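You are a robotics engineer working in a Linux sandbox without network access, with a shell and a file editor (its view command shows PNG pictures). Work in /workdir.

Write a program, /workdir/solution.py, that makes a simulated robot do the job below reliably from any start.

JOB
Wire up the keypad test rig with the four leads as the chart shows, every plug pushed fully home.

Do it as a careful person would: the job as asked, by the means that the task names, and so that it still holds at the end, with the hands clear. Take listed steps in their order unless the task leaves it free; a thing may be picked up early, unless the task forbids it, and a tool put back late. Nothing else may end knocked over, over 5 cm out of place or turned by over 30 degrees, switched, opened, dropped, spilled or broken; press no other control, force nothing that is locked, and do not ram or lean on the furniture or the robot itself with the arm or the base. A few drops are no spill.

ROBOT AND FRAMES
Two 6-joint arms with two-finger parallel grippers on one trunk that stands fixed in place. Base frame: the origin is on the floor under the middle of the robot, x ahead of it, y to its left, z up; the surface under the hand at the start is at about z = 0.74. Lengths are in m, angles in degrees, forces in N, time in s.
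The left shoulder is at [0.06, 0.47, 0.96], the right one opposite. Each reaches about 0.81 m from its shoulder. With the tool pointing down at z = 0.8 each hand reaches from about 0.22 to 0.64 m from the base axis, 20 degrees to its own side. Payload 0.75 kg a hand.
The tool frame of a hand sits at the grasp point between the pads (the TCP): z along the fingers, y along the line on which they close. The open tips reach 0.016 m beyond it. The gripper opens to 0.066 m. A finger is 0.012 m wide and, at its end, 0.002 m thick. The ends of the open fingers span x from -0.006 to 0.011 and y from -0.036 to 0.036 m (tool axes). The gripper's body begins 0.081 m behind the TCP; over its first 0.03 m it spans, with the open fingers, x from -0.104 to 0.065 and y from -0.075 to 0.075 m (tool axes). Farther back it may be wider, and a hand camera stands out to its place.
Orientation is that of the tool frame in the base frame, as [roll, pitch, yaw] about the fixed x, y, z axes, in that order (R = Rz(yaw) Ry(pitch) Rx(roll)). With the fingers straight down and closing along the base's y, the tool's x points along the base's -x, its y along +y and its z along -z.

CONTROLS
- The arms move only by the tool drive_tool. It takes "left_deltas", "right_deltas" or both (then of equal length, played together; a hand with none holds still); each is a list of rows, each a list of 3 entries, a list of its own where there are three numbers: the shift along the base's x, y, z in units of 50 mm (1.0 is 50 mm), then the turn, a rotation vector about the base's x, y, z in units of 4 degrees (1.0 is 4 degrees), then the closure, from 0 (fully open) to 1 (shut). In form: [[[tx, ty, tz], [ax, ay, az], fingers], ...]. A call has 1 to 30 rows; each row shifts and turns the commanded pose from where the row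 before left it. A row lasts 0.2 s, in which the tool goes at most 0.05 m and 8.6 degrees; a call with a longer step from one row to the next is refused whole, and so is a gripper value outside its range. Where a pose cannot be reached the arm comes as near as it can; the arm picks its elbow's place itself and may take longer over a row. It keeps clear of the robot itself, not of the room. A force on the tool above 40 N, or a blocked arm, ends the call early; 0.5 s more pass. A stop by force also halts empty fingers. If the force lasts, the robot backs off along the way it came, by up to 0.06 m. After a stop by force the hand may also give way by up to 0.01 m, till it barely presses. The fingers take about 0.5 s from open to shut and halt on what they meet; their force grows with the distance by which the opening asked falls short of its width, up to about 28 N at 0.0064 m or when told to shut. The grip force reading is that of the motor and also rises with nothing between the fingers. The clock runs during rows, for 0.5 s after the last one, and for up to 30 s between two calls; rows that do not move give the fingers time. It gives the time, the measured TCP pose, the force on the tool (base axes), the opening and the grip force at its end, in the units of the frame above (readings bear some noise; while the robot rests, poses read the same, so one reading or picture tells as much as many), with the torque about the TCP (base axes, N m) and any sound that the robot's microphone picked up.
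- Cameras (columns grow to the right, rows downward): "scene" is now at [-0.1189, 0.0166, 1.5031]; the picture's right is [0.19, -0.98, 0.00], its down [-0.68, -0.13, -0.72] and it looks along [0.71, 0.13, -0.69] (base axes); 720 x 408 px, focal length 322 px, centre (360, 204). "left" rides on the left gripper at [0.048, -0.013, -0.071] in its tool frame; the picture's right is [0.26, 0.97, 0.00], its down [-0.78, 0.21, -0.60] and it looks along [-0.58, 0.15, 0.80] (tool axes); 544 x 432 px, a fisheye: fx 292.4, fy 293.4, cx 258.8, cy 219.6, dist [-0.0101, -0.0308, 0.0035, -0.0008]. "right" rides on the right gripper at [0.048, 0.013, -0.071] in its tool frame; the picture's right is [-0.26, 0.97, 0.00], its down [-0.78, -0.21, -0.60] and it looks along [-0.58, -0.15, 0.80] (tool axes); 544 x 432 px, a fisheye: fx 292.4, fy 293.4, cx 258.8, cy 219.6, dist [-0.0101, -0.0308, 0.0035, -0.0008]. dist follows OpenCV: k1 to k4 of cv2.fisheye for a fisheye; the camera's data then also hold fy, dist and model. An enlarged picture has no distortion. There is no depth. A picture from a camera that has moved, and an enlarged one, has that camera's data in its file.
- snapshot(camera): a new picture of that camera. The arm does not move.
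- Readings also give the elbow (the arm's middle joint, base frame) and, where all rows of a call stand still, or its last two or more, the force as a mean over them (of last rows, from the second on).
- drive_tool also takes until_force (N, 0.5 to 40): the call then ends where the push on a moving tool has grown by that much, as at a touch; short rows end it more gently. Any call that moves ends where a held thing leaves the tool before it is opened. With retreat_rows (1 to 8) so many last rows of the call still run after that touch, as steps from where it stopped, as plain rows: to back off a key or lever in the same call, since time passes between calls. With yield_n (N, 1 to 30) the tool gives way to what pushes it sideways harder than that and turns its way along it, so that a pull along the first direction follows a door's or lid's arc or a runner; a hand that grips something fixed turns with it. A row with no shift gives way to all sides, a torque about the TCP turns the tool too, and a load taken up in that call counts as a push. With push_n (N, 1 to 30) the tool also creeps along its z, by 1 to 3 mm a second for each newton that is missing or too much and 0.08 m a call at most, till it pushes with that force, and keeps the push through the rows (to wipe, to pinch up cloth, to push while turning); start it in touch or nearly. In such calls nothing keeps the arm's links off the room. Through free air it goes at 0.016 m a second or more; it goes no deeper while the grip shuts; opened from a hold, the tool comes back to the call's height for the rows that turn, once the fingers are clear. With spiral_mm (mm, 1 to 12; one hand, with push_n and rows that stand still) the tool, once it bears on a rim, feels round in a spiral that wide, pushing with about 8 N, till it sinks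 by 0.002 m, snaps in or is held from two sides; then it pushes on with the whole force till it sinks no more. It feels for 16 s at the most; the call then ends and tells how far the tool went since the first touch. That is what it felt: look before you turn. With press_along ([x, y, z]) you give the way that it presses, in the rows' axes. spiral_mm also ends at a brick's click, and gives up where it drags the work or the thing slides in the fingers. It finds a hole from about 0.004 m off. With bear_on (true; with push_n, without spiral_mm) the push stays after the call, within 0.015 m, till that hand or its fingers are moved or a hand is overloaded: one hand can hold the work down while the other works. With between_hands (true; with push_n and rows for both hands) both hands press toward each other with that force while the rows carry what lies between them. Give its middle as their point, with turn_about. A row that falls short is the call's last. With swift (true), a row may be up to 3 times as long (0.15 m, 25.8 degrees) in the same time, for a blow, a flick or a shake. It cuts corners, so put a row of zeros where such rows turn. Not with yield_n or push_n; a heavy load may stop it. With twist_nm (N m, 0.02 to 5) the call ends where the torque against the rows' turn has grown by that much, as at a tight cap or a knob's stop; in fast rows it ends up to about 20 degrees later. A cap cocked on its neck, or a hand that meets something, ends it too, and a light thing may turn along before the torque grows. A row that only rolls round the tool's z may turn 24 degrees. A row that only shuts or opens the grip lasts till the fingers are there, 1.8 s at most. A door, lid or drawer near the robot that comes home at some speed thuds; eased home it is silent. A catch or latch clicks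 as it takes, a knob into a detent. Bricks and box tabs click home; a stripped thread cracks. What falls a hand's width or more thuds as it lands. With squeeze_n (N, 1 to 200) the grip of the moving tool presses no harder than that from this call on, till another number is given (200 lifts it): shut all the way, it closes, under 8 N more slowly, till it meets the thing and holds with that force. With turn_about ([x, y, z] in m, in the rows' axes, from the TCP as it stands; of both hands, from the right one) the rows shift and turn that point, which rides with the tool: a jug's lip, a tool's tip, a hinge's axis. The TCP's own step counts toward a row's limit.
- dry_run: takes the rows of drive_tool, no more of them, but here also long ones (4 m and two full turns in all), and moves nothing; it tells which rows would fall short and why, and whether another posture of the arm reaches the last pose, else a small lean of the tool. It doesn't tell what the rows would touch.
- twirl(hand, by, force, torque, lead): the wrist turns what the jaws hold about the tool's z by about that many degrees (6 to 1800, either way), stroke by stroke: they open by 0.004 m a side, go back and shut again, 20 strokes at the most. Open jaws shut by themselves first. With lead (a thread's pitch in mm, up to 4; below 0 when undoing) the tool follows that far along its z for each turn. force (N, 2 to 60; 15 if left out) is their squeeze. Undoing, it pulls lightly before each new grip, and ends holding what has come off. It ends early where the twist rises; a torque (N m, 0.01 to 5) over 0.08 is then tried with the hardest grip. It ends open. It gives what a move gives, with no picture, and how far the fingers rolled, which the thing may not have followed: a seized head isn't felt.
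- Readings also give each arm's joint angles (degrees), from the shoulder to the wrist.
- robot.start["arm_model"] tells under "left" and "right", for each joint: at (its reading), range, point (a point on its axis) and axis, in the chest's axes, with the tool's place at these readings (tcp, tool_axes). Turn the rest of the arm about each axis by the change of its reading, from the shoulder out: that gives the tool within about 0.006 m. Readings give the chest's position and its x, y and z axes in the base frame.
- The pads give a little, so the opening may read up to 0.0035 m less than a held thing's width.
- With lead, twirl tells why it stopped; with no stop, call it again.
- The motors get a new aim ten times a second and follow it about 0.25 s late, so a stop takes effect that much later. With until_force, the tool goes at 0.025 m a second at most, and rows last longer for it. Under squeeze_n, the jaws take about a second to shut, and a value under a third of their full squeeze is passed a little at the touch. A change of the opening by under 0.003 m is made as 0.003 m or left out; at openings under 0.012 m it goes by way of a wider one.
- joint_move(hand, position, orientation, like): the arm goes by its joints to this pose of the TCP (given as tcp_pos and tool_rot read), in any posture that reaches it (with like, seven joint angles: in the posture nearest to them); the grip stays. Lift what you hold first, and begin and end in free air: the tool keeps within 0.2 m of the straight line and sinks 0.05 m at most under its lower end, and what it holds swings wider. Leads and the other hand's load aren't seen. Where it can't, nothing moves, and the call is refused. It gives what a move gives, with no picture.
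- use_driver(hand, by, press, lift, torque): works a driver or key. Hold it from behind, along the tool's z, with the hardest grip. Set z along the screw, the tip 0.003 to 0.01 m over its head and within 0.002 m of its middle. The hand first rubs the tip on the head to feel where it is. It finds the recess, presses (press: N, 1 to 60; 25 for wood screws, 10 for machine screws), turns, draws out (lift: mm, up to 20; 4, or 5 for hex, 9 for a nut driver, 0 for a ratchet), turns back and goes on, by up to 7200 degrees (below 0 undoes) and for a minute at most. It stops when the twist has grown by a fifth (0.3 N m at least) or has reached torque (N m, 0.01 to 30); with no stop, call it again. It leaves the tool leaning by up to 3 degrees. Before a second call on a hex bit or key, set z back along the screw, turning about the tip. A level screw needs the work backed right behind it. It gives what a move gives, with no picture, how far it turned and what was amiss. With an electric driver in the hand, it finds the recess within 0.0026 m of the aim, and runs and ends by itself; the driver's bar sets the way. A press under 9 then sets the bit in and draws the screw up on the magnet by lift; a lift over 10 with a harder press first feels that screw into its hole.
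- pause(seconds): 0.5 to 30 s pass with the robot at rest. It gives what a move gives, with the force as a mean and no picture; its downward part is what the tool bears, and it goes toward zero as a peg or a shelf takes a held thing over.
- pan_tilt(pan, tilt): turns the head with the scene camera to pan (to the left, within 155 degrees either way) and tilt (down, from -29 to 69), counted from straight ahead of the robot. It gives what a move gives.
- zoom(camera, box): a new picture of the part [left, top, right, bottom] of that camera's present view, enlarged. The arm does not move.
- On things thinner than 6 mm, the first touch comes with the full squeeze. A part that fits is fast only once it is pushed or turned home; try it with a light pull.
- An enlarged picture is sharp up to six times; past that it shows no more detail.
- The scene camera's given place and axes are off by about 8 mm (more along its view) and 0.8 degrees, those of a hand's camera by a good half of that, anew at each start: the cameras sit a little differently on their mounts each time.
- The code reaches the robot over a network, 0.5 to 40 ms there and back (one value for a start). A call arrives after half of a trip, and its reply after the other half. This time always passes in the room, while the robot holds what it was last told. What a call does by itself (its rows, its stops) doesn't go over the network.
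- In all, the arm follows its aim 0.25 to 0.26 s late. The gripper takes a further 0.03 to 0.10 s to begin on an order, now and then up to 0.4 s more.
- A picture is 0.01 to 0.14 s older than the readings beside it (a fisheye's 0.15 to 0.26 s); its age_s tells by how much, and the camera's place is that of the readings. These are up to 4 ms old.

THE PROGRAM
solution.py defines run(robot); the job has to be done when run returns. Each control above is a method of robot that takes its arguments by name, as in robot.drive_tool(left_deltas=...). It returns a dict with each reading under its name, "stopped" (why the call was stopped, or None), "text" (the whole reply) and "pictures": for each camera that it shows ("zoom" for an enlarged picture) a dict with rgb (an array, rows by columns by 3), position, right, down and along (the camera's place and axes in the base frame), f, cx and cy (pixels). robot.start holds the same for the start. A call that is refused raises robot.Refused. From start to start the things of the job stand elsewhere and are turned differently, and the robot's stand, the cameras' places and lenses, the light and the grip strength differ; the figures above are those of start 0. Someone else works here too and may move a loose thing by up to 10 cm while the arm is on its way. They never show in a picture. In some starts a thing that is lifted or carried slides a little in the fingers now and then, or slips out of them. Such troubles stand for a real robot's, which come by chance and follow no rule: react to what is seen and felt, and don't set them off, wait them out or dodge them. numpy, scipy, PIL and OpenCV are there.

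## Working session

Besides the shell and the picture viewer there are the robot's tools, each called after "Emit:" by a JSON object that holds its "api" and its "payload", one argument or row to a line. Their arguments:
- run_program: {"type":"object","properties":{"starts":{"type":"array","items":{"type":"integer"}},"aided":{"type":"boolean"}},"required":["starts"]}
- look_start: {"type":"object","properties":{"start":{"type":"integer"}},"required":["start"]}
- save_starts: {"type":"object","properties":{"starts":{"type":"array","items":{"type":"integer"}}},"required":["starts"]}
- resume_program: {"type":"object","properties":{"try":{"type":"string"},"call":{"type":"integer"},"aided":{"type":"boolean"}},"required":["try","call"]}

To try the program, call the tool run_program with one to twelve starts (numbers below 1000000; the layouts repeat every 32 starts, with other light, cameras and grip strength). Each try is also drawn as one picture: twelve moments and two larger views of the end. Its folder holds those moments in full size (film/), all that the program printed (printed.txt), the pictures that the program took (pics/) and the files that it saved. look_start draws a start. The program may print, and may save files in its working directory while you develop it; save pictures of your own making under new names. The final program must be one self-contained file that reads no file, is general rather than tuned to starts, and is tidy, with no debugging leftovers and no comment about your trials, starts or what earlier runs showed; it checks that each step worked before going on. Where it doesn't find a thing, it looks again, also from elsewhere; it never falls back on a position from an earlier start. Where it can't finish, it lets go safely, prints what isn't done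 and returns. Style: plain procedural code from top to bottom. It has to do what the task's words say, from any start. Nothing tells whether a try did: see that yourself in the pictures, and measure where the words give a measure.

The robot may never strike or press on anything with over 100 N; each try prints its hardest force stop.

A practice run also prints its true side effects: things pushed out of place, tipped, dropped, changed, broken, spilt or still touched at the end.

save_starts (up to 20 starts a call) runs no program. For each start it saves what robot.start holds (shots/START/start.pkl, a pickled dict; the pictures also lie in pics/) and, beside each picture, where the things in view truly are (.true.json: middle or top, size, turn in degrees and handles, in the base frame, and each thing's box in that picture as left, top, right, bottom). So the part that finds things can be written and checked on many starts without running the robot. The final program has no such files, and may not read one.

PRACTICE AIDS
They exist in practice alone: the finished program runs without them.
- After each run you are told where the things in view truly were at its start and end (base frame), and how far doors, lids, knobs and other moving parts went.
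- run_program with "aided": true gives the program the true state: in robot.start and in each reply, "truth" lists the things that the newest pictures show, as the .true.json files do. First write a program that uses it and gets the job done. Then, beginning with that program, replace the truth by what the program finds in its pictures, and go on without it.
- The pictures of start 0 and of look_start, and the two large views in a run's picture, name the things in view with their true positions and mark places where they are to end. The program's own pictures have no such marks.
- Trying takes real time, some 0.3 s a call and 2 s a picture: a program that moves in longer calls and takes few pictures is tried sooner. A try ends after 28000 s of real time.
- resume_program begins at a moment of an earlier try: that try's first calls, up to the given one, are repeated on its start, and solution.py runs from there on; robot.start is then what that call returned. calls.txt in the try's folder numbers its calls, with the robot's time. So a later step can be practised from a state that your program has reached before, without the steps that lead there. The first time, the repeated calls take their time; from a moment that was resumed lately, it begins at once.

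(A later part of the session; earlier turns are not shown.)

Emit:
{"api": "run_program", "payload": {
  "starts": [2,5,7,15]
}}

```text
start 2: the program ran to its end; ended at 678 s after 563 calls; force stops 0; side effects: none; picture: runs/039_start2/film.png
truly, at the start (base frame, m): red lead middle [0.477, 0.123, 0.743]; red plug middle [0.455, 0.303, 0.746], turned 5.0 degrees; red plug middle [0.499, -0.057, 0.746], turned -173.0 degrees; yellow lead middle [0.463, 0.035, 0.744]; yellow plug middle [0.509, 0.269, 0.746], turned -9.0 degrees; yellow plug middle [0.435, -0.202, 0.746], turned 176.0 degrees; green lead middle [0.393, 0.116, 0.743]; green plug middle [0.355, 0.352, 0.746], turned 9.0 degrees; green plug middle [0.43, -0.12, 0.746], turned -171.0 degrees; blue lead middle [0.325, 0.058, 0.742]; blue plug middle [0.297, 0.33, 0.746], turned 6.0 degrees; blue plug middle [0.351, -0.214, 0.746], turned -174.0 degrees
truly, at the end (base frame, m): red lead middle [0.417, -0.046, 0.764]; red plug middle [0.51, -0.103, 0.784], turned -95.0 degrees; red plug middle [0.51, -0.012, 0.785], turned -94.0 degrees; yellow lead middle [0.393, 0.204, 0.761]; yellow plug middle [0.512, 0.289, 0.785], turned -90.0 degrees; yellow plug middle [0.512, 0.143, 0.785], turned -89.0 degrees; green lead middle [0.41, 0.176, 0.764]; green plug middle [0.513, 0.237, 0.785], turned -90.0 degrees; green plug middle [0.513, 0.04, 0.785], turned -93.0 degrees; blue lead middle [0.388, 0.244, 0.761]; blue plug middle [0.512, 0.393, 0.785], turned -90.0 degrees; blue plug middle [0.512, 0.091, 0.785], turned -91.0 degrees; top frame middle [0.46, -0.442, 0.761], turned -90.0 degrees; green membrane middle [0.46, -0.53, 0.757], turned -90.0 degrees; parts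 rest middle [0.46, -0.53, 0.748], turned -90.0 degrees; blue dome sheet middle [0.46, -0.618, 0.759], turned -90.0 degrees
  45.7  * step yellow tug -1.46 [-39.5  100.54] [-20.  22. -12.] 0.03 [-221.35  160.14]
 100.9  * step red connect 3.09 [-71.29 253.07] [-8. 26. -8.] 5 V [-222.86  417.51]
 174.2  * pushed 5 V True [10.7   0.88  1.4 ] [ 1.8 -2.9  1.5]
 182.5  * step red connect 0.01 [-113.53  131.15] [ 0. 26.  0.] LAMP None
 241.8  * pushed LAMP True [10.06  0.49  1.91] [-6.7  8.1  1.7]
 250.4  * step yellow connect 1.05 [-101.24  163.08] [ 0. 26.  0.] C [-202.81  398.27]
 304.6  * pushed C True [13.4 -0.3  0.1] [-7.2  0.9  4.8]
 312.0  * step yellow connect 3.00 [-153.63   -7.14] [ 0. 26.  0.] ROWS None
 365.9  * pushed ROWS True [12.9  -0.25  0.26] [-7.7  6.6  2.8]
 374.1  * step green connect 0.31 [-180.02  330.21] [ 0. 26.  0.] TRIG [-185.51  416.37]
 431.6  * pushed TRIG True [15.36 -0.39  0.16] [-9.3  3.4  3.3]
 439.1  * step green tug 4.69 [-155.85  -37.51] [ 0. 22.  0.] 0.02 [-139.62   21.3 ]
 478.5  * step green connect 0.00 [-158.84  -33.16] [ 0. 26.  0.] START None
 539.6  * pushed START True [14.73  0.12  0.71] [-2.7  2.4 -0.1]
 547.3  * step blue connect 0.49 [-229.6   285.15] [ 0. 26.  0.] A [-220.99  397.25]
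 604.7  * pushed A True [13.68 -0.31  1.3 ] [-5.  -1.1  2.4]
 612.1  * step blue connect 0.00 [-182.46 -141.35] [ 0. 26.  0.] COLS None
 669.5  * pushed COLS True [13.87 -0.23  0.65] [-3.6  2.8  1.5]

start 5: the program ran to its end; ended at 644 s after 536 calls; force stops 0; side effects: none; picture: runs/039_start5/film.png
truly, at the start (base frame, m): red lead middle [0.416, 0.028, 0.743]; red plug middle [0.432, 0.209, 0.746], turned -5.0 degrees; red plug middle [0.401, -0.153, 0.746], turned 175.0 degrees; yellow lead middle [0.476, 0.072, 0.743]; yellow plug middle [0.49, 0.31, 0.746], turned -3.0 degrees; yellow plug middle [0.462, -0.166, 0.746], turned 177.0 degrees; green lead middle [0.364, 0.091, 0.743]; green plug middle [0.373, 0.33, 0.746], turned -2.0 degrees; green plug middle [0.356, -0.148, 0.746], turned 178.0 degrees; blue lead middle [0.281, 0.093, 0.742]; blue plug middle [0.264, 0.366, 0.746], turned 3.0 degrees; blue plug middle [0.297, -0.18, 0.746], turned -177.0 degrees
truly, at the end (base frame, m): red lead middle [0.463, -0.006, 0.777]; red plug middle [0.51, -0.103, 0.785], turned -94.0 degrees; red plug middle [0.51, -0.012, 0.785], turned 85.0 degrees; yellow lead middle [0.426, 0.159, 0.763]; yellow plug middle [0.512, 0.289, 0.785], turned -89.0 degrees; yellow plug middle [0.512, 0.143, 0.785], turned -89.0 degrees; green lead middle [0.396, 0.141, 0.76]; green plug middle [0.513, 0.237, 0.785], turned -90.0 degrees; green plug middle [0.513, 0.039, 0.785], turned -91.0 degrees; blue lead middle [0.389, 0.243, 0.759]; blue plug middle [0.512, 0.393, 0.785], turned -90.0 degrees; blue plug middle [0.512, 0.091, 0.785], turned -91.0 degrees; top frame middle [0.46, -0.442, 0.761], turned -90.0 degrees; green membrane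 middle [0.46, -0.53, 0.757], turned -90.0 degrees; parts rest middle [0.46, -0.53, 0.748], turned -90.0 degrees; blue dome sheet middle [0.46, -0.618, 0.759], turned -90.0 degrees
  45.4  * step yellow tug -1.41 [-39.98 199.3 ] [-40.  22. -12.] 0.03 [-161.36  200.  ]
  90.2  * step yellow connect 1.50 [-101.11  221.56] [ 0. 26.  0.] C [-204.04  406.63]
 145.3  * pushed C True [14.96  0.18  0.16] [-3.7  1.9  0. ]
 152.2  * step yellow tug 5.42 [-193.65   81.12] [ 0. 22.  0.] 0.02 [-139.95  201.36]
 189.5  * step yellow connect 3.33 [-135.1    55.33] [ 0. 26. -8.] ROWS None
 243.2  * pushed ROWS True [14.55 -0.18  0.17] [-5.4  4.9 -1.8]
 250.8  * step red connect 1.29 [-91.6  162.09] [-8. 26.  0.] 5 V [-117.92  257.24]
 317.4  * pushed 5 V True [ 9.85 -0.25  0.36] [-4.   3.7  3.2]
 325.6  * step red connect 0.00 [-137.39 -111.65] [ 0. 26.  0.] LAMP None
 384.4  * pushed LAMP True [10.55 -0.36  0.67] [-5.4  4.6  2.2]
 392.3  * step green connect 0.20 [-151.25  277.36] [ 0. 26.  0.] TRIG [-140.73  337.26]
 448.0  * pushed TRIG True [16.83  0.07 -0.  ] [-11.8   5.6   3.3]
 455.1  * step green connect 0.00 [-157.49 -156.23] [ 0. 26.  0.] START None
 509.8  * pushed START True [15.25 -0.69  0.63] [-8.7 10.   2.7]
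 517.7  * step blue connect 1.39 [-261.01  314.55] [ 0. 26.  8.] A [-258.71  293.89]
 571.3  * pushed A True [13.84 -0.24  0.23] [-12.7  -0.6   5.9]
 578.1  * step blue connect 0.00 [-231.76 -133.61] [ 0. 26.  0.] COLS None
 635.9  * pushed COLS True [14.08 -0.36  0.23] [-2.   0.4  1.8]

start 7: the program ran to its end; ended at 691 s after 628 calls; force stops 0; side effects: none; picture: runs/039_start7/film.png
truly, at the start (base frame, m): red lead middle [0.426, 0.088, 0.745]; red plug middle [0.406, 0.268, 0.746], turned 14.0 degrees; red plug middle [0.408, -0.09, 0.746], turned 166.0 degrees; yellow lead middle [0.394, 0.12, 0.743]; yellow plug middle [0.435, 0.354, 0.746], turned -5.0 degrees; yellow plug middle [0.365, -0.115, 0.746], turned 179.0 degrees; green lead middle [0.34, 0.111, 0.743]; green plug middle [0.385, 0.346, 0.746], turned -11.0 degrees; green plug middle [0.295, -0.124, 0.746], turned 169.0 degrees; blue lead middle [0.279, 0.27, 0.742]; blue plug middle [0.282, 0.544, 0.746], turned -1.0 degrees; blue plug middle [0.276, -0.003, 0.746], turned 179.0 degrees
truly, at the end (base frame, m): red lead middle [0.374, 0.018, 0.767]; red plug middle [0.461, 0.037, 0.785], turned -90.0 degrees; red plug middle [0.461, -0.054, 0.785], turned 87.0 degrees; yellow lead middle [0.352, 0.236, 0.763]; yellow plug middle [0.462, 0.339, 0.785], turned -91.0 degrees; yellow plug middle [0.462, 0.193, 0.785], turned -90.0 degrees; green lead middle [0.352, 0.181, 0.761]; green plug middle [0.463, 0.287, 0.785], turned -90.0 degrees; green plug middle [0.463, 0.089, 0.785], turned -89.0 degrees; blue lead middle [0.34, 0.295, 0.759]; blue plug middle [0.462, 0.443, 0.785], turned -91.0 degrees; blue plug middle [0.462, 0.141, 0.785], turned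 -90.0 degrees; top frame middle [0.41, -0.392, 0.761], turned -90.0 degrees; green membrane middle [0.41, -0.48, 0.757], turned -90.0 degrees; parts rest middle [0.41, -0.48, 0.748], turned -90.0 degrees; blue dome sheet middle [0.41, -0.568, 0.759], turned -90.0 degrees
  44.8  * step yellow tug -1.21 [-83.02  59.22] [ 0. 22.  0.] 0.02 [-160.51 -101.26]
  82.9  * step green connect 0.81 [-88.68 243.45] [ 0. 26.  0.] TRIG [-216.34  416.89]
 142.7  * pushed TRIG False [16.55  0.03  1.12] [ 3.4 -1.  -3.3]
 153.8  * pushed TRIG True [21.75 -0.31 -0.07] [-4.6  2.9  3.5]
 161.0  * step green connect 5.52 [-175.42  -64.08] [-8. 26. -8.] START None
 219.9  * pushed START False [11.64 -0.46  0.56] [ 3.  -1.5 -2.9]
 236.9  * pushed START False [11.71 -0.43  0.39] [ 4.1 -4.1 -2.5]
 253.8  * pushed START False [ 9.13 -0.28 -0.38] [ 3.5 -1.7 -0.5]
 295.5  * pushed START True [16.6  -0.2   0.26] [-1.1  3.  -0.2]
 302.8  * step red connect 0.92 [-106.48  138.32] [ 0. 26.  0.] LAMP [-221.81  257.18]
 364.8  * pushed LAMP True [12.52 -0.35 -0.19] [-2.3  2.9  0.3]
 372.3  * step red connect 0.00 [-113.87  -96.84] [ 0. 26.  0.] 5 V None
 434.9  * pushed 5 V True [11.78 -0.43 -0.08] [ 2.4 -4.1  0.6]
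 443.1  * step yellow connect 0.65 [-79.78  96.02] [ 0. 20.  0.] C [-171.92  277.31]
 497.5  * pushed C True [13.71 -0.29  0.24] [-4.5  0.7 -1.1]
 504.0  * step yellow connect 0.00 [-116.5  -181.51] [ 0. 26.  0.] ROWS None
 557.5  * pushed ROWS True [13.81  0.11 -0.2 ] [-5.9  4.4  3.6]
 564.5  * step blue connect 1.22 [-192.45  442.24] [ 0. 20.  0.] A [-193.34  423.36]
 619.8  * pushed A True [13.05  0.07  0.36] [-6.5 -1.8 -2.4]
 625.9  * step blue connect 0.00 [-197.91 -123.16] [ 0. 26.  0.] COLS None
 683.3  * pushed COLS True [13.31 -0.02  0.32] [-1.6  4.1 -4.5]

start 15: the program ran to its end; ended at 1037 s after 954 calls; force stops 0; side effects: none; picture: runs/039_start15/film.png
truly, at the start (base frame, m): red lead middle [0.491, 0.059, 0.743]; red plug middle [0.503, 0.24, 0.746], turned -7.0 degrees; red plug middle [0.495, -0.123, 0.746], turned -176.0 degrees; yellow lead middle [0.385, 0.192, 0.743]; yellow plug middle [0.37, 0.43, 0.746], turned 3.0 degrees; yellow plug middle [0.399, -0.046, 0.746], turned -177.0 degrees; green lead middle [0.447, 0.074, 0.743]; green plug middle [0.484, 0.31, 0.746], turned -8.0 degrees; green plug middle [0.411, -0.162, 0.746], turned 171.0 degrees; blue lead middle [0.342, 0.228, 0.742]; blue plug middle [0.35, 0.501, 0.746], turned -2.0 degrees; blue plug middle [0.333, -0.046, 0.746], turned 178.0 degrees
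truly, at the end (base frame, m): red lead middle [0.426, -0.023, 0.767]; red plug middle [0.51, -0.103, 0.785], turned -94.0 degrees; red plug middle [0.511, -0.013, 0.785], turned -91.0 degrees; yellow lead middle [0.393, 0.239, 0.76]; yellow plug middle [0.512, 0.29, 0.785], turned -93.0 degrees; yellow plug middle [0.512, 0.144, 0.785], turned -92.0 degrees; green lead middle [0.408, 0.166, 0.759]; green plug middle [0.513, 0.237, 0.785], turned -90.0 degrees; green plug middle [0.512, 0.039, 0.785], turned -92.0 degrees; blue lead middle [0.39, 0.247, 0.759]; blue plug middle [0.512, 0.394, 0.785], turned -92.0 degrees; blue plug middle [0.511, 0.092, 0.786], turned -94.0 degrees; top frame middle [0.46, -0.442, 0.761], turned -90.0 degrees; green membrane middle [0.46, -0.53, 0.757], turned -90.0 degrees; parts rest middle [0.46, -0.53, 0.748], turned -90.0 degrees; blue dome sheet middle [0.46, -0.618, 0.759], turned -90.0 degrees
  45.1  * step red tug -1.21 [-33.83 112.85] [-40.  22. -12.] 0.03 [-163.33  241.68]
  85.1  * step red connect 2.76 [-81.87 262.66] [ 0. 26.  0.] 5 V [-203.37  404.7 ]
 142.1  * pushed 5 V False [ 1.69 -0.37  0.23] [-0.2 -2.1  0.3]
 175.9  * pushed 5 V False [ 2.24 -0.35  0.49] [-1.7 -0.9  2.2]
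 223.7  * pushed 5 V False [5.98 1.45 2.4 ] [-8.1  8.1  3.5]
 244.4  * pushed 5 V True [9.29 1.44 1.99] [-0.5 -1.3 -3.6]
 252.6  * step green connect 1.21 [-130.16  282.46] [ 0. 26.  0.] TRIG [-101.99  417.16]
 311.4  * pushed TRIG True [15.88  0.1   1.03] [-0.9  0.8 -0.5]
 318.1  * step green tug 6.01 [-128.82  154.07] [ 0. 22.  0.] 0.02 [-100.37  181.31]
 354.6  * step red connect 2.00 [-100.57  149.33] [ 0. 26.  0.] LAMP None
 418.1  * pushed LAMP False [6.34 0.26 1.02] [-5.2  8.5  2.3]
 432.5  * pushed LAMP True [10.9  -0.1   0.72] [ 0.6 -2.6  2.9]
 440.7  * step yellow connect 0.44 [-154.83  376.64] [ 0. 26.  0.] C [-154.83  355.92]
 496.7  * pushed C True [12.58 -0.48  1.32] [-1.6 -0.3 -1.9]
 503.4  * step yellow connect 0.23 [-123.6  -113.45] [ 0. 26.  0.] ROWS None
 560.4  * pushed ROWS True [12.46  0.3   1.12] [ 4.7 -3.1 -3.7]
 567.6  * step again LAMP 1.01
 615.3  * step again LAMP 1.14
 661.4  * step green tug 4.93 [-85.22  -6.74] [ 0. 22.  0.] 0.02 [-99.93 101.36]
 700.0  * step again 5 V 1.10
 750.5  * step green connect 2.00 [-97.83 -10.27] [ 0. 26. 16.] START None
 820.0  * pushed START True [14.33  1.03  2.5 ] [ 8.1 -6.7 -2.7]
 827.6  * step blue connect 0.00 [-174.84  448.97] [ 0. 26.  0.] A [-175.94  428.28]
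 882.6  * pushed A True [12.39 -0.64  0.5 ] [-4.4 -3.1 -1.5]
 889.3  * step blue connect 0.00 [-192.76 -105.78] [ 0. 26.  0.] COLS None
 952.6  * pushed COLS False [11.69  0.92  2.24] [ 6.6 -4.2 -8.3]
 971.0  * pushed COLS False [13.05  0.17  1.33] [ 1.7 -2.2  2.9]
 988.7  * pushed COLS False [13.09  0.31  1.05] [ 3.2 -2.3  3.6]
1030.0  * pushed COLS True [12.55  0.4   1.51] [ 4.6 -3.8 -4.9]
```

```bash
cd /workdir/runs/039_start15; grep -n "outs" log.txt | cut -c1-220; awk '$1>=930 && $1<=1035' log.txt | grep -v "options\|socket\| plug " | cut -c1-170
```

```text
230: 252.6  outs {'5 V': np.float64(0.1)}
291: 318.1  outs {'5 V': np.float64(0.1), 'TRIG': np.float64(-0.4)}
310: 354.6  outs {'5 V': np.float64(0.1), 'TRIG': np.float64(-0.3)}
403: 440.7  outs {'5 V': np.float64(0.1), 'TRIG': np.float64(-0.3), 'LAMP': np.float64(0.4)}
462: 503.4  outs {'5 V': np.float64(0.1), 'TRIG': np.float64(-0.3), 'LAMP': np.float64(0.4), 'C': np.float64(0.6)}
525: 567.6  outs {'5 V': np.float64(0.9), 'TRIG': np.float64(-0.3), 'LAMP': np.float64(1.0), 'C': np.float64(0.7), 'ROWS': np.float64(0.4)}
561: 615.3  outs {'5 V': np.float64(0.9), 'TRIG': np.float64(-0.3), 'LAMP': np.float64(1.1), 'C': np.float64(0.7), 'ROWS': np.float64(0.4)}
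596: 661.4  outs {'5 V': np.float64(0.9), 'TRIG': np.float64(-0.3), 'LAMP': np.float64(-0.3), 'C': np.float64(0.7), 'ROWS': np.float64(0.5)}
613: 700.0  outs {'5 V': np.float64(1.1), 'TRIG': np.float64(-0.3), 'LAMP': np.float64(-0.3), 'C': np.float64(0.7), 'ROWS': np.float64(0.8)}
652: 750.5  outs {'5 V': np.float64(0.0), 'TRIG': np.float64(-0.2), 'LAMP': np.float64(-0.3), 'C': np.float64(0.8), 'ROWS': np.float64(0.8)}
725: 827.6  outs {'5 V': np.float64(0.0), 'TRIG': np.float64(-0.2), 'LAMP': np.float64(-0.3), 'C': np.float64(0.8), 'ROWS': np.float64(0.8), 'START': np.float64(0.4)}
781: 889.3  outs {'5 V': np.float64(0.0), 'TRIG': np.float64(-0.2), 'LAMP': np.float64(-0.3), 'C': np.float64(0.8), 'ROWS': np.float64(0.7), 'START': np.float64(0.3), 'A': np.float64(0.5)}
948:1037.3  outs {'5 V': np.float64(0.0), 'TRIG': np.float64(-0.2), 'LAMP': np.float64(-0.3), 'C': np.float64(0.9), 'ROWS': np.float64(0.8), 'START': np.float64(0.3), 'A': np.float64(0.6), 'COLS': np.float64(0.6)}
 930.5    push 1 [-3.82  0.48  0.27] -0.00 [-0.  0.  0.] [-9.7  9.9  2.1] [ 1.46 25.92  0.75] ['stops so far: 4']
 931.2    push 2 [-1.42 -0.31 -0.54] -0.48 [-0.48  0.    0.  ] [-10.1   9.3   2.4] [ 1.51 25.91  0.65] ['stops so far: 4']
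 931.9    push 3 [ 1.19 -0.56  0.27] -0.43 [-0.43  0.    0.  ] [-9.9  9.2  2.3] [ 1.41 25.92  0.66] ['stops so far: 4']
 932.6    push 4 [ 1.77 -0.58 -0.29] -0.48 [-0.48  0.    0.  ] [-10.5  10.5   1.8] [ 1.35 25.82  0.75] ['stops so far: 4']
 933.4    push 5 [ 2.2  -0.64 -0.36] 0.55 [0.55 0.   0.  ] [-12.6  12.5   2.5] [ 1.39 25.52  0.85] ['stops so far: 4']
 934.1    push 6 [ 2.48 -0.85 -0.11] 1.65 [1.65 0.   0.  ] [-14.6  11.2   3.6] [ 1.18 25.43  0.85] ['stops so far: 4']
 934.8    push 7 [ 2.78 -0.85 -0.11] 2.84 [2.84 0.   0.  ] [-11.8   7.5   2.6] [ 1.18 25.43  0.85] ['stops so far: 4']
 935.5    push 8 [ 3.43 -0.82 -0.2 ] 4.01 [3.99 0.2  0.18] [-9.5  5.1  2.4] [ 1.03 25.63  0.94] ['stops so far: 4']
 936.2    push 9 [ 3.53 -0.92 -0.2 ] 5.01 [5.3  0.25 0.2 ] [-11.8   7.3   0.4] [ 1.03 25.63  0.94] ['stops so far: 4']
 936.9    push 10 [ 3.83 -1.02 -0.2 ] 6.29 [6.32 0.58 0.53] [-16.   10.8   1.5] [ 1.03 25.63  0.94] ['stops so far: 4']
 937.6    push 11 [ 6.59 -0.49 -0.43] 7.47 [7.41 0.85 0.78] [-4.  -1.9 -0.7] [ 1.02 25.93  0.67] ['stops so far: 4']
 938.3    push 12 [ 6.79 -0.49 -0.53] 7.33 [ 9.75 -0.18 -0.32] [-11.4   4.6  -0.8] [ 1.02 25.93  0.67] ['stops so far: 4']
 939.0    push 13 [ 7.21 -0.83 -0.27] 8.56 [10.84  0.04  0.01] [-9.5  0.5 -1.5] [ 0.97 26.03  0.57] ['stops so far: 4']
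 939.8    push 14 [ 7.53 -0.83 -0.32] 9.67 [12.01  0.2   0.19] [-9.8  2.  -0.5] [ 0.98 26.13  0.57] ['stops so far: 4']
 940.5    push 15 [ 7.63 -0.98 -0.41] 10.84 [13.13  0.43  0.44] [-13.4   3.8  -0.2] [ 0.88 26.13  0.58] ['stops so far: 4']
 941.4    push 16 [ 8.37 -1.11 -0.4 ] 12.12 [14.08  0.82  0.88] [-15.1   4.6  -1.1] [ 0.63 26.34  0.67] ['stops so far: 4']
 942.1    push 17 [ 8.47 -1.12 -0.4 ] 13.06 [15.3   0.95  0.98] [-13.4   1.8  -1. ] [ 0.57 26.34  0.76] ['stops so far: 4']
 942.8    push 18 [ 8.47 -1.22 -0.5 ] 14.35 [16.22  1.38  1.44] [-15.2   1.8  -1.9] [ 0.57 26.34  0.76] ['stops so far: 4']
 943.5    push 19 [ 8.57 -1.29 -0.39] 15.68 [17.04  1.92  2.02] [-23.1   9.4  -4.2] [ 0.42 26.35  0.86] ['stops so far: 4']
 944.2    push 20 [ 8.57 -1.32 -0.4 ] 16.97 [17.91  2.4   2.51] [-14.8   0.1  -3.4] [ 0.57 26.34  0.76] ['stops so far: 4']
 945.0    push 21 [ 8.69 -1.32 -0.44] 18.31 [18.73  2.95  3.07] [-13.1  -1.6  -4.2] [ 0.58 26.44  0.76] ['stops so far: 4']
 945.7    push 22 [ 8.81 -1.28 -0.48] 19.58 [19.6   3.45  3.57] [-8.7 -7.7 -4.9] [ 0.43 26.55  0.85] ['stops so far: 4']
 946.4    push 23 [ 8.93 -1.44 -0.52] 20.85 [20.46  3.94  4.09] [-12.9  -4.3  -5.6] [ 0.33 26.65  0.85] ['stops so far: 4']
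 947.1    push 24 [ 9.03 -1.44 -0.52] 22.13 [21.27  4.49  4.66] [-16.1  -2.9  -6.5] [ 0.33 26.65  0.85] ['stops so far: 4']
 947.8    push 25 [ 9.13 -1.55 -0.52] 23.41 [22.08  5.05  5.23] [-14.6  -4.3  -6.3] [ 0.28 26.65  0.95] ['stops so far: 4']
 948.5    push 26 [ 9.13 -1.55 -0.52] 24.69 [22.85  5.65  5.83] [-13.4  -6.5  -7.6] [ 0.28 26.65  0.95] ['stops so far: 4']
 949.2    push 27 [11.65 -1.56  0.62] 26.03 [23.58  6.29  6.48] [-13.2  -8.4 -10.1] [ 0.1  27.26  0.94] ['stops so far: 4']
 950.0    push 28 [11.75 -1.56  0.62] 26.02 [25.83  5.51  5.28] [-18.6  -2.1  -9.2] [ 0.1  27.26  0.94] ['stops so far: 4']
 950.7    push 29 [11.95 -1.73  0.62] 27.31 [26.92  5.89  5.39] [-21.2  -0.4 -10. ] [-0.05 27.26  1.03] ['stops so far: 4']
 950.7    top TRUE None
 952.6  * pushed COLS False [11.69  0.92  2.24] [ 6.6 -4.2 -8.3]
 953.3    push 0 [11.45  0.73  2.23] 0.00 [0. 0. 0.] [-1.5  0.6 -3.4] [ 1.07 26.74  1.1 ] ['stops so far: 4']
 954.0    push 1 [11.61  0.54  2.01] 1.46 [1.46 0.   0.  ] [-2.2  0.4 -2.5] [ 1.12 26.53  1.02] ['stops so far: 4']
 954.7    push 2 [11.59  0.39  1.95] 2.71 [2.71 0.   0.  ] [-5.5  3.6 -2.1] [ 1.21 26.43  1.02] ['stops so far: 4']
 955.4    push 3 [11.59  0.32  1.86] 4.06 [ 4.6  -0.42 -0.73] [ 0.1 -4.   0.2] [ 1.06 26.44  1.11] ['stops so far: 4']
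 956.1    push 4 [11.69  0.22  1.76] 5.40 [ 6.46 -0.81 -1.42] [-5.7  1.3  0.5] [ 1.06 26.44  1.11] ['stops so far: 4']
 956.9    push 5 [11.71  0.18  1.71] 6.68 [ 8.31 -1.2  -2.1 ] [-5.8 -0.6  0.8] [ 1.16 26.53  1.11] ['stops so far: 4']
 957.6    push 6 [11.71  0.08  1.71] 8.00 [10.1  -1.53 -2.72] [-11.2   5.1   1.3] [ 1.16 26.53  1.11] ['stops so far: 4']
 958.3    push 7 [11.81 -0.12  1.61] 9.34 [11.85 -1.82 -3.3 ] [-8.3 -0.5  1.5] [ 1.16 26.53  1.11] ['stops so far: 4']
 959.0    push 8 [11.91 -0.26  1.51] 10.62 [13.58 -2.08 -3.86] [-8.6 -1.   3.4] [ 1.12 26.53  1.02] ['stops so far: 4']
 959.7    push 9 [12.01 -0.36  1.51] 11.90 [15.24 -2.28 -4.36] [-12.2   0.7   3.8] [ 1.12 26.53  1.02] ['stops so far: 4']
 960.4    push 10 [12.45 -0.46  1.62] 13.18 [16.87 -2.44 -4.83] [-10.2  -1.7   3.6] [ 1.12 26.73  1.01] ['stops so far: 4']
 961.1    push 11 [12.87 -0.61  1.58] 14.28 [18.69 -2.77 -5.52] [-19.4   5.8   4.8] [ 1.03 26.83  1.01] ['stops so far: 4']
 961.9    push 12 [13.29 -0.76  1.24] 15.39 [20.45 -3.03 -6.15] [-14.   -1.6   6.3] [ 0.99 26.93  0.92] ['stops so far: 4']
 962.6    push 13 [13.37 -0.98  1.09] 16.51 [22.07 -3.19 -6.62] [-20.3   4.5   6.9] [ 0.73 26.84  1.02] ['stops so far: 4']
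 963.3    push 14 [13.39 -1.07  1.04] 17.80 [23.42 -3.07 -6.8 ] [-14.2  -2.5   5.7] [ 0.79 26.94  0.93] ['stops so far: 4']
 964.0    push 15 [13.49 -1.17  1.04] 19.12 [24.7  -2.89 -6.9 ] [-16.2  -2.    6.7] [ 0.79 26.94  0.93] ['stops so far: 4']
 964.8    push 16 [13.61 -1.28  0.9 ] 20.40 [25.99 -2.72 -7.03] [-18.5  -1.7   7.5] [ 0.74 27.04  1.02] ['stops so far: 4']
 965.5    push 17 [13.61 -1.38  0.9 ] 21.68 [27.23 -2.5  -7.09] [-22.5   3.2   6.7] [ 0.74 27.04  1.02] ['stops so far: 4']
 966.2    push 18 [13.61 -1.38  0.8 ] 23.01 [28.38 -2.19 -7.07] [-23.5   1.2   7.1] [ 0.74 27.04  1.02] ['stops so far: 4']
 967.0    push 19 [13.71 -1.96  0.81] 24.35 [29.5  -1.86 -7.01] [-29.8   6.7   6.7] [ 0.38 27.05  1.12] ['stops so far: 4']
 967.7    push 20 [13.71 -1.95  0.8 ] 25.63 [30.52 -1.4  -6.9 ] [-25.2   2.9   6.7] [ 0.58 27.05  1.11] ['stops so far: 4']
 968.4    push 21 [13.83 -1.95  0.76] 26.96 [31.49 -0.9  -6.72] [-27.9   4.    6.9] [ 0.59 27.15  1.11] ['stops so far: 4']
 969.1    push 22 [13.81 -2.18  0.61] 28.23 [32.52 -0.44 -6.6 ] [-26.3   1.1   5.1] [ 0.33 27.06  1.21] ['stops so far: 4']
 969.1    top TRUE None
 971.0  * pushed COLS False [13.05  0.17  1.33] [ 1.7 -2.2  2.9]
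 971.7    push 0 [12.99  0.08  1.25] 0.00 [0. 0. 0.] [-2.6  1.4  4.6] [ 1.16 26.43  1.11] ['stops so far: 4']
 972.4    push 1 [12.99  0.02  1.15] 1.36 [1.36 0.   0.  ] [-3.5  1.4  5.5] [ 1.2  26.43  1.2 ] ['stops so far: 4']
 973.2    push 2 [13.07 -0.15  1.1 ] 2.68 [2.68 0.   0.  ] [-4.5  1.3  6.9] [ 1.04 26.34  1.29] ['stops so far: 4']
 974.0    push 3 [13.07 -0.25  1.1 ] 3.97 [ 4.24 -0.14 -0.34] [-1.5 -3.   6.8] [ 1.04 26.34  1.29] ['stops so far: 4']
 974.7    push 4 [13.07 -0.45  0.9 ] 5.29 [ 5.72 -0.22 -0.61] [-8.8  2.8  6.3] [ 1.04 26.34  1.29] ['stops so far: 4']
 975.4    push 5 [13.09 -0.46  0.86] 6.62 [ 7.1  -0.19 -0.77] [-7.4  0.9  7.1] [ 0.99 26.44  1.38] ['stops so far: 4']
 976.1    push 6 [13.09 -0.56  0.86] 7.93 [ 8.47 -0.16 -0.91] [-4.9 -3.1  8. ] [ 0.99 26.44  1.38] ['stops so far: 4']
 976.8    push 7 [13.19 -0.6   0.76] 9.26 [ 9.81 -0.1  -1.03] [-5.3 -3.5  7.2] [ 1.09 26.44  1.38] ['stops so far: 4']
 977.5    push 8 [13.29 -0.66  0.66] 10.53 [11.16 -0.05 -1.15] [-6.2 -4.3  8.2] [ 0.99 26.44  1.38] ['stops so far: 4']
 978.2    push 9 [13.31 -0.76  0.72] 11.80 [12.47  0.04 -1.23] [-14.5   3.3   7.8] [ 0.99 26.54  1.38] ['stops so far: 4']
 978.9    push 10 [13.31 -0.91  0.62] 13.12 [13.73  0.18 -1.26] [-9.6 -1.6  8.3] [ 0.89 26.55  1.38] ['stops so far: 4']
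 979.6    push 11 [13.43 -0.87  0.67] 14.44 [14.91  0.4  -1.22] [-13.3  -0.5   8.8] [ 0.94 26.65  1.47] ['stops so far: 4']
 980.4    push 12 [13.43 -1.09  0.58] 15.71 [16.18  0.54 -1.27] [-12.   -0.7   8.2] [ 0.69 26.66  1.57] ['stops so far: 4']
 981.1    push 13 [13.63 -1.08  0.78] 17.03 [17.3   0.82 -1.17] [-10.   -5.1   9.2] [ 0.74 26.65  1.48] ['stops so far: 4']
 981.8    push 14 [13.65 -1.08  0.73] 18.25 [18.58  0.97 -1.27] [-14.1  -3.4   8.6] [ 0.75 26.75  1.47] ['stops so far: 4']
 982.5    push 15 [13.75 -1.18  0.73] 19.57 [19.76  1.21 -1.25] [-21.9   3.5   8.2] [ 0.75 26.75  1.47] ['stops so far: 4']
 983.2    push 16 [13.75 -1.34  0.73] 20.84 [20.96  1.44 -1.25] [-13.8  -5.    8. ] [ 0.65 26.75  1.48] ['stops so far: 4']
 984.0    push 17 [13.75 -1.29  0.63] 22.16 [22.06  1.77 -1.17] [-16.4  -4.9   8.4] [ 0.69 26.76  1.57] ['stops so far: 4']
 984.7    push 18 [13.77 -1.39  0.59] 23.49 [23.15  2.1  -1.06] [-16.1  -6.2   7.6] [ 0.7  26.86  1.56] ['stops so far: 4']
 985.4    push 19 [13.87 -1.55  0.59] 24.81 [24.21  2.46 -0.92] [-23.2   1.    7.3] [ 0.6  26.86  1.57] ['stops so far: 4']
 986.1    push 20 [13.89 -1.55  0.55] 26.08 [25.27  2.83 -0.8 ] [-23.6   0.5   7.2] [ 0.61 26.96  1.56] ['stops so far: 4']
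 986.8    push 21 [13.89 -1.6   0.55] 27.39 [26.28  3.25 -0.62] [-20.1  -5.    6.9] [ 0.65 26.96  1.65] ['stops so far: 4']
 986.8    top TRUE None
 988.7  * pushed COLS False [13.09  0.31  1.05] [ 3.2 -2.3  3.6]
 999.6    at [-46.69  -0.38   1.81]
1000.9    at [-42.19  -2.05   4.39]
1000.9    held [-1.32  0.02 -0.09] mm [-0.15 -0.71 -0.65] deg
1000.9    miss [-42.35  -2.41   3.87] [-55.34  23.49   3.46] mm [ 0.41 -1.72  0.64] deg TRUE None
1002.5    at [-28.69  -1.34   6.23]
1003.8    at [-25.8   -0.38   0.15]
1004.9    at [-20.19   0.4   -1.04]
1004.9    held [-1.62 -0.07  0.01] mm [-0.05 -0.19 -0.55] deg
1004.9    miss [-20.3    1.16  -0.29] [-33.3   27.18  -0.17] mm [0.36 0.58 0.12] deg TRUE None
1006.1    at [-16.32  -0.38  -0.05]
1007.3    at [-11.82   0.17   0.45]
1008.4    at [-9.22  0.42 -0.05]
1008.4    held [-1.79 -0.06  0.13] mm [-0.18  0.   -0.39] deg
1008.4    miss [-9.27  0.29  0.29] [-22.27  26.28   0.47] mm [0.13 0.88 0.23] deg TRUE None
1008.4    lined call 922
1009.2    push 0 [-7.27 -0.11 -0.11] 0.00 [0. 0. 0.] [-9.5  9.4  3. ] [ 0.62 25.13  0.32] ['stops so far: 4']
1009.9    push 1 [-4.97  0.05  0.29] 0.27 [0.27 0.   0.  ] [-10.3  10.1   3.4] [ 0.72 25.13  0.32] ['stops so far: 4']
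1010.6    push 2 [-2.77  0.23  0.29] 0.37 [0.37 0.   0.  ] [-10.2   9.2   1.8] [ 0.66 25.13  0.41] ['stops so far: 4']
1011.3    push 3 [ 0.13 -0.07  0.29] 0.53 [0.53 0.   0.  ] [-9.7  8.5  2.1] [ 0.66 25.13  0.41] ['stops so far: 4']
1012.0    push 4 [ 1.51 -0.22  0.03] 0.32 [0.32 0.   0.  ] [-11.    9.8   2.1] [ 0.56 25.03  0.42] ['stops so far: 4']
1012.7    push 5 [ 2.17 -1.14 -0.28] 0.91 [0.91 0.   0.  ] [-13.5  11.2   3.5] [ 0.49 24.84  0.51] ['stops so far: 4']
1013.5    push 6 [ 2.47 -1.1  -0.38] 1.89 [1.89 0.   0.  ] [-8.   4.5  3.6] [ 0.53 24.84  0.6 ] ['stops so far: 4']
1014.2    push 7 [ 2.97 -0.96 -0.27] 3.06 [2.9  0.33 0.34] [-11.5   6.3   2.9] [ 0.23 24.84  0.61] ['stops so far: 4']
1014.9    push 8 [ 3.51 -1.03 -0.16] 4.12 [4.08 0.51 0.5 ] [-7.5  3.7  2.8] [ 0.08 25.05  0.71] ['stops so far: 4']
1015.6    push 9 [ 4.13 -0.94 -0.11] 5.16 [5.28 0.66 0.6 ] [-4.3 -1.2  3. ] [ 0.3  25.14  0.51] ['stops so far: 4']
1016.3    push 10 [ 4.23 -1.1  -0.21] 6.16 [6.56 0.74 0.62] [-12.2   5.6   1.5] [ 0.2  25.14  0.52] ['stops so far: 4']
1017.0    push 11 [ 6.59 -0.87 -0.24] 7.44 [7.52 1.13 1.  ] [-4.  -1.8  0. ] [ 0.18 25.44  0.24] ['stops so far: 4']
1017.7    push 12 [ 6.8  -0.92 -0.34] 7.51 [9.62 0.38 0.11] [-13.    6.4  -0.3] [ 0.08 25.44  0.24] ['stops so far: 4']
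1018.5    push 13 [ 6.9  -0.98 -0.34] 8.73 [10.64  0.7   0.46] [-13.1   5.6   0. ] [-0.02 25.45  0.24] ['stops so far: 4']
1019.2    push 14 [ 7.32 -0.98 -0.28] 10.01 [11.59  1.08  0.87] [-8.4  0.2  0.1] [-0.01 25.55  0.24] ['stops so far: 4']
1019.9    push 15 [ 7.54 -0.99 -0.33] 11.11 [12.72  1.3   1.08] [-13.5   3.1  -0.1] [-0.07 25.65  0.33] ['stops so far: 4']
1020.6    push 16 [ 7.64 -1.09 -0.33] 12.32 [13.73  1.63  1.42] [-19.5   9.7  -1.5] [-0.07 25.65  0.33] ['stops so far: 4']
1021.3    push 17 [ 7.84 -1.14 -0.32] 13.60 [14.67  2.04  1.85] [-12.4   0.2  -0.9] [-0.17 25.65  0.34] ['stops so far: 4']
1022.0    push 18 [ 8.06 -1.34 -0.47] 14.82 [15.63  2.43  2.23] [-16.8   4.9  -1.3] [-0.16 25.75  0.34] ['stops so far: 4']
1022.7    push 19 [ 8.16 -1.45 -0.47] 16.03 [16.52  2.9   2.7 ] [-16.8   3.2  -2.3] [-0.22 25.75  0.43] ['stops so far: 4']
1023.5    push 20 [ 8.28 -1.51 -0.41] 17.31 [17.33  3.46  3.27] [-15.2  -0.2  -3.3] [-0.32 25.86  0.43] ['stops so far: 4']
1024.2    push 21 [ 8.48 -1.61 -0.51] 18.57 [18.14  4.01  3.8 ] [-11.4  -4.6  -2.9] [-0.32 25.86  0.43] ['stops so far: 4']
1024.9    push 22 [ 8.7  -1.46 -0.35] 19.79 [18.94  4.58  4.36] [-14.8  -2.   -5.1] [-0.42 25.96  0.43] ['stops so far: 4']
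1025.6    push 23 [ 8.7  -1.42 -0.35] 21.00 [19.83  5.06  4.81] [-20.5   3.2  -5.4] [-0.37 25.96  0.52] ['stops so far: 4']
1026.6    push 24 [ 9.02 -1.52 -0.2 ] 22.33 [20.63  5.64  5.37] [-13.4  -4.9  -5.7] [-0.37 26.06  0.52] ['stops so far: 4']
1027.3    push 25 [12.53 -1.15  0.84] 23.49 [21.59  6.06  5.71] [-11.8  -5.5  -8.5] [-0.54 26.66  0.33] ['heard: snap']
1028.0    push 26 [13.03 -1.11  0.84] 22.95 [24.47  4.63  3.78] [-17.4   0.1  -8.6] [-0.64 26.66  0.34] ['stops so far: 4']
1030.0  * pushed COLS True [12.55  0.4   1.51] [ 4.6 -3.8 -4.9]
```

View /workdir/runs/039_start15/film.png

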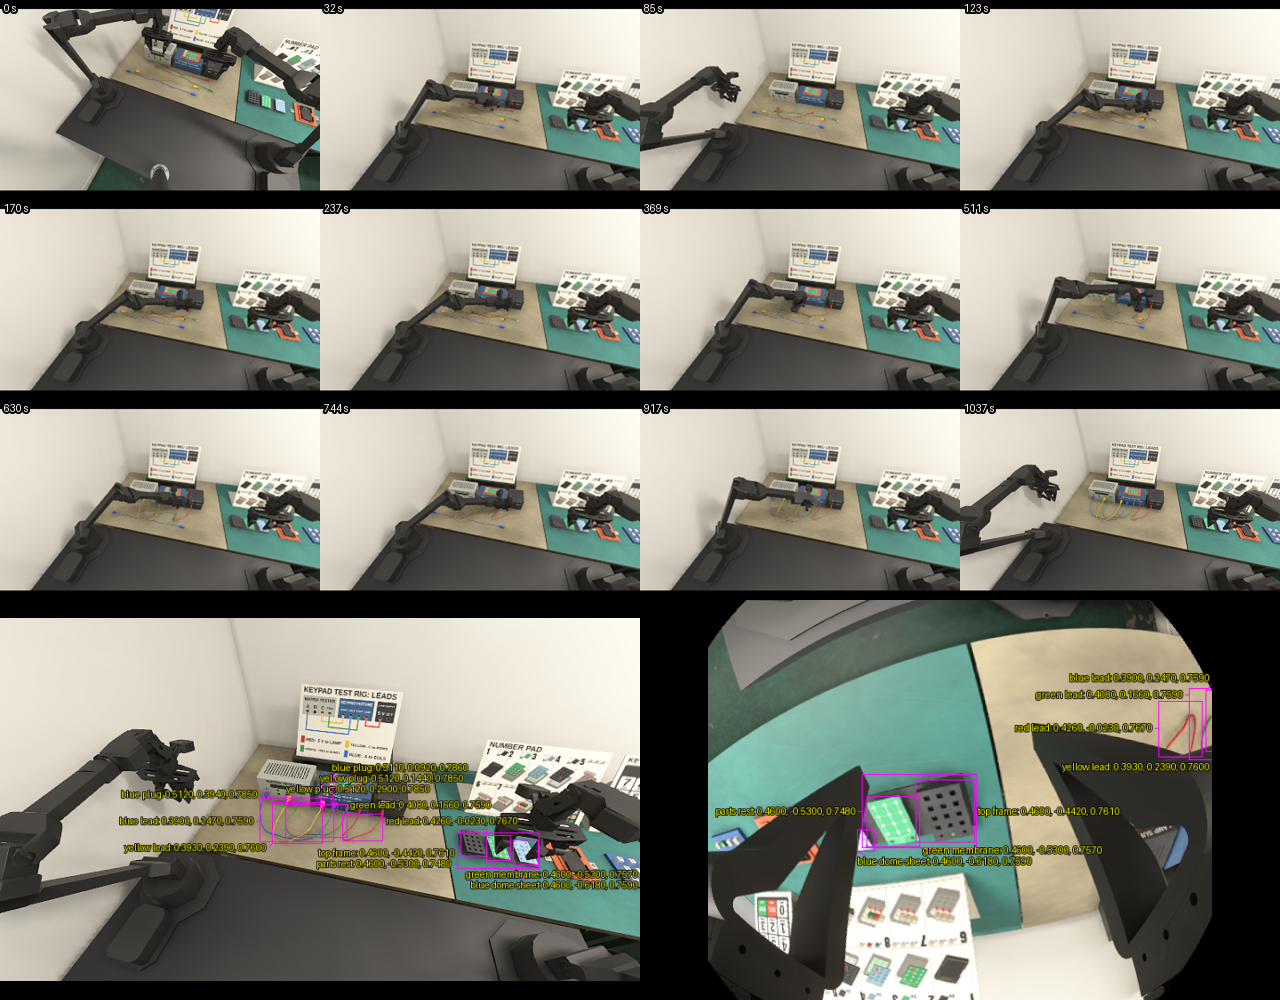

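```bash
cd /workdir/runs; for s in 2 5 7; do grep "outs" 039_start$s/log.txt | tail -1 | sed 's/np.float64//g'; done; grep STOP 039_start*/log.txt | cut -c1-200; grep "lined" 039_start{7,15}/log.txt; awk '$1>=128 && $1<=154' 039_start7/log.txt | grep -v "options\|socket\| plug " | cut -c1-150 | sed "s/\['stops.*//" | awk 'NR<6 || NR%2==0';  awk '$1>=200 && $1<=220' 039_start7/log.txt | grep -v "options\|socket\| plug " | cut -c1-150 | sed "s/\['stops.*//"| awk 'NR<6 || NR%2==0'
```

```text
 677.5  outs {'5 V': (0.7), 'LAMP': (0.0), 'C': (0.3), 'ROWS': (-0.0), 'TRIG': (-0.4), 'START': (-0.1), 'A': (0.2), 'COLS': (0.1)}
 643.6  outs {'C': (0.4), 'ROWS': (0.1), '5 V': (0.5), 'LAMP': (0.2), 'TRIG': (-0.5), 'START': (-0.3), 'A': (0.2), 'COLS': (0.2)}
 690.7  outs {'TRIG': (-0.4), 'START': (-0.1), 'LAMP': (-0.4), '5 V': (-0.3), 'C': (0.8), 'ROWS': (0.1), 'A': (0.5), 'COLS': (0.1)}
039_start15/log.txt: 223.7  STOP stopped in row 1 (left hand): the arm was blocked; the commanded pose is now the measured 
039_start15/log.txt: 418.1  STOP stopped in row 1 (left hand): the arm was blocked; the commanded pose is now the measured 
039_start15/log.txt: 653.3  STOP stopped in row 1 (left hand): the arm was blocked; the commanded pose is now the measured 
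039_start15/log.txt: 741.5  STOP stopped in row 1 (left hand): the arm was blocked; the commanded pose is now the measured 
039_start7/log.txt: 124.7    lined call 97
039_start7/log.txt: 197.2    lined call 166
039_start7/log.txt: 271.9    lined call 256
039_start7/log.txt: 345.7    lined call 321
039_start7/log.txt: 411.4    lined call 379
039_start7/log.txt: 484.0    lined call 444
039_start7/log.txt: 542.0    lined call 494
039_start7/log.txt: 604.7    lined call 548
039_start7/log.txt: 665.0    lined call 600
039_start15/log.txt: 127.8    lined call 101
039_start15/log.txt: 160.8    lined call 135
039_start15/log.txt: 194.5    lined call 170
039_start15/log.txt: 294.9    lined call 271
039_start15/log.txt: 394.4    lined call 348
039_start15/log.txt: 480.8    lined call 433
039_start15/log.txt: 541.9    lined call 486
039_start15/log.txt: 793.7    lined call 707
039_start15/log.txt: 867.6    lined call 776
039_start15/log.txt: 929.0    lined call 828
039_start15/log.txt:1008.4    lined call 922
 128.4    push 4 [ 2.92 -1.2   1.07] 1.97 [1.97 0.   0.  ] [-8.4  3.8  1.6] [ 0.44 24.97 -0.08] []
 129.1    push 5 [ 5.3  -0.73 -0.09] 0.75 [0.75 0.   0.  ] [-7.5  4.8  2.5] [ 0.54 24.87 -0.08] []
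 129.8    push 6 [ 6.87  0.07 -0.85] 0.87 [0.87 0.   0.  ] [-9.3  4.2  2.8] [ 0.54 24.77 -0.08] []
 130.5    push 7 [ 7.5   0.33 -0.85] 1.79 [1.79 0.   0.  ] [-11.8   4.3   1.3] [ 0.38 24.47  0.19] []
 131.2    push 8 [ 8.47  0.45 -0.75] 3.66 [ 4.14 -0.03  0.21] [-9.9  4.1  3.6] [ 0.57 24.77  0.19] []
 131.9    push 9 [ 9.2   0.2  -0.79] 5.18 [ 6.88 -0.23 -0.14] [-10.1   2.5   2. ] [ 0.53 24.87  0.1 ] []
 133.4    push 11 [11.34  0.24 -0.66] 7.98 [12.49 -0.54 -1.04] [-11.9   5.2   0.3] [ 0.34 25.07 -0.08] []
 134.8    push 13 [12.34  0.31 -0.96] 11.49 [17.48 -0.68 -1.04] [-21.1   7.5   1. ] [ 0.35 25.07 -0.26] []
 136.4    push 15 [13.29  0.3  -0.53] 15.74 [21.71 -0.53  0.07] [-17.3   1.9  -0.5] [ 0.56 25.28 -0.44] []
 137.8    push 17 [13.49  0.46 -0.43] 20.22 [26.14 -0.47  0.87] [-18.4   2.   -0.8] [ 0.3  25.27 -0.35] []
 139.2    push 19 [14.36  0.28 -0.14] 24.56 [31.14 -0.72  0.86] [-22.8   1.2   0.3] [ 0.41 25.58 -0.52] []
 140.8    push 21 [16.03  0.42  0.46] 28.83 [36.31 -0.94  0.61] [-25.2   3.3  -0.9] [ 0.21 25.88 -0.7 ] []
 142.7  * pushed TRIG False [16.55  0.03  1.12] [ 3.4 -1.  -3.3]
 144.1    push 1 [16.76  0.24  0.96] 2.32 [2.32 0.   0.  ] [-7.   4.3 -3. ] [ 0.36 25.58 -0.61] []
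 145.5    push 3 [16.94  0.22  0.8 ] 6.90 [ 8.27 -0.5  -1.48] [-10.4   3.6   0.6] [ 0.31 25.48 -0.52] []
 146.9    push 5 [17.16  0.1   0.56] 11.60 [13.85 -0.83 -2.48] [-17.9   4.5   3.4] [ 0.25 25.57 -0.43] []
 148.4    push 7 [17.38  0.1   0.53] 16.25 [19.27 -1.1  -3.25] [-19.1   2.    6.7] [ 0.25 25.67 -0.43] []
 149.8    push 9 [17.78  0.04  0.32] 20.87 [24.56 -1.28 -3.85] [-22.6   2.6   4.4] [ 0.06 25.67 -0.61] []
 151.2    push 11 [21.49  0.12  0.55] 23.30 [31.8  -2.2  -7.08] [-31.2  10.8   2.5] [ 0.02 26.18 -1.05] ['heard: snap']
 153.8  * pushed TRIG True [21.75 -0.31 -0.07] [-4.6  2.9  3.5]
 200.1    push 3 [1.31 0.62 0.36] 0.49 [0.49 0.   0.  ] [-8.8  9.8  2.9] [ 1.32 27.17  0.5 ] []
 200.8    push 4 [ 2.69 -1.75  0.59] 0.18 [0.18 0.   0.  ] [-8.2 11.2  2.3] [ 1.22 27.07  0.5 ] []
 201.5    push 5 [ 3.18 -1.39  0.29] 0.80 [0.8 0.  0. ] [-5.9  3.1  1.7] [ 1.26 27.07  0.59] []
 202.2    push 6 [ 3.26 -1.15 -0.17] 1.90 [1.9 0.  0. ] [-5.9  2.   2.8] [ 1.22 26.97  0.5 ] []
 203.0    push 7 [ 3.68 -0.69 -0.31] 3.23 [2.86 0.49 0.46] [-5.   2.7  2.3] [ 1.26 27.07  0.59] []
 203.7    push 8 [ 5.01 -0.28  0.06] 4.37 [4.06 0.66 0.67] [-5.1  1.3  1. ] [ 1.32 27.17  0.5 ] []
 205.1    push 10 [ 6.51 -0.25 -0.34] 6.11 [7.36 0.04 0.01] [-5.7  1.1  0.7] [ 1.12 27.17  0.33] []
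 206.5    push 12 [ 7.89 -0.48  0.06] 8.02 [10.27 -0.22 -0.08] [-4.7 -2.3 -0.1] [ 1.18 27.47  0.06] []
 207.9    push 14 [ 8.81 -0.36  0.22] 10.02 [13.36 -0.59 -0.53] [-8.9  1.3 -1.5] [ 0.72 27.56  0.15] []
 209.4    push 16 [ 9.84 -0.43  0.19] 12.02 [16.48 -0.97 -1.02] [-11.7   2.9   0.3] [ 0.62 27.65  0.15] []
 210.8    push 18 [ 9.96 -0.43  0.25] 14.65 [19.05 -0.74 -0.86] [-18.6   9.2  -0.5] [ 0.41 27.75  0.33] []
 212.2    push 20 [10.49 -0.15  0.12] 17.23 [21.71 -0.63 -0.77] [-16.1   2.6  -0.1] [ 0.56 27.85  0.24] []
 213.8    push 22 [10.79 -0.13  0.12] 19.74 [24.47 -0.67 -0.76] [-18.9   4.5  -0.8] [ 0.62 27.85  0.15] []
 215.2    push 24 [11.   -0.29 -0.03] 22.36 [27.1  -0.56 -0.58] [-23.8   7.7  -3.4] [ 0.1  27.94  0.5 ] []
 216.6    push 26 [11.43 -0.22  0.05] 24.87 [29.76 -0.5  -0.45] [-20.1   0.4  -2.7] [ 0.46 28.05  0.24] []
 218.0    push 28 [11.76 -0.05  0.42] 27.57 [32.33 -0.3  -0.24] [-22.3   0.8  -1.2] [ 0.56 28.15  0.24] []
 219.9  * pushed START False [11.64 -0.46  0.56] [ 3.  -1.5 -2.9]
```

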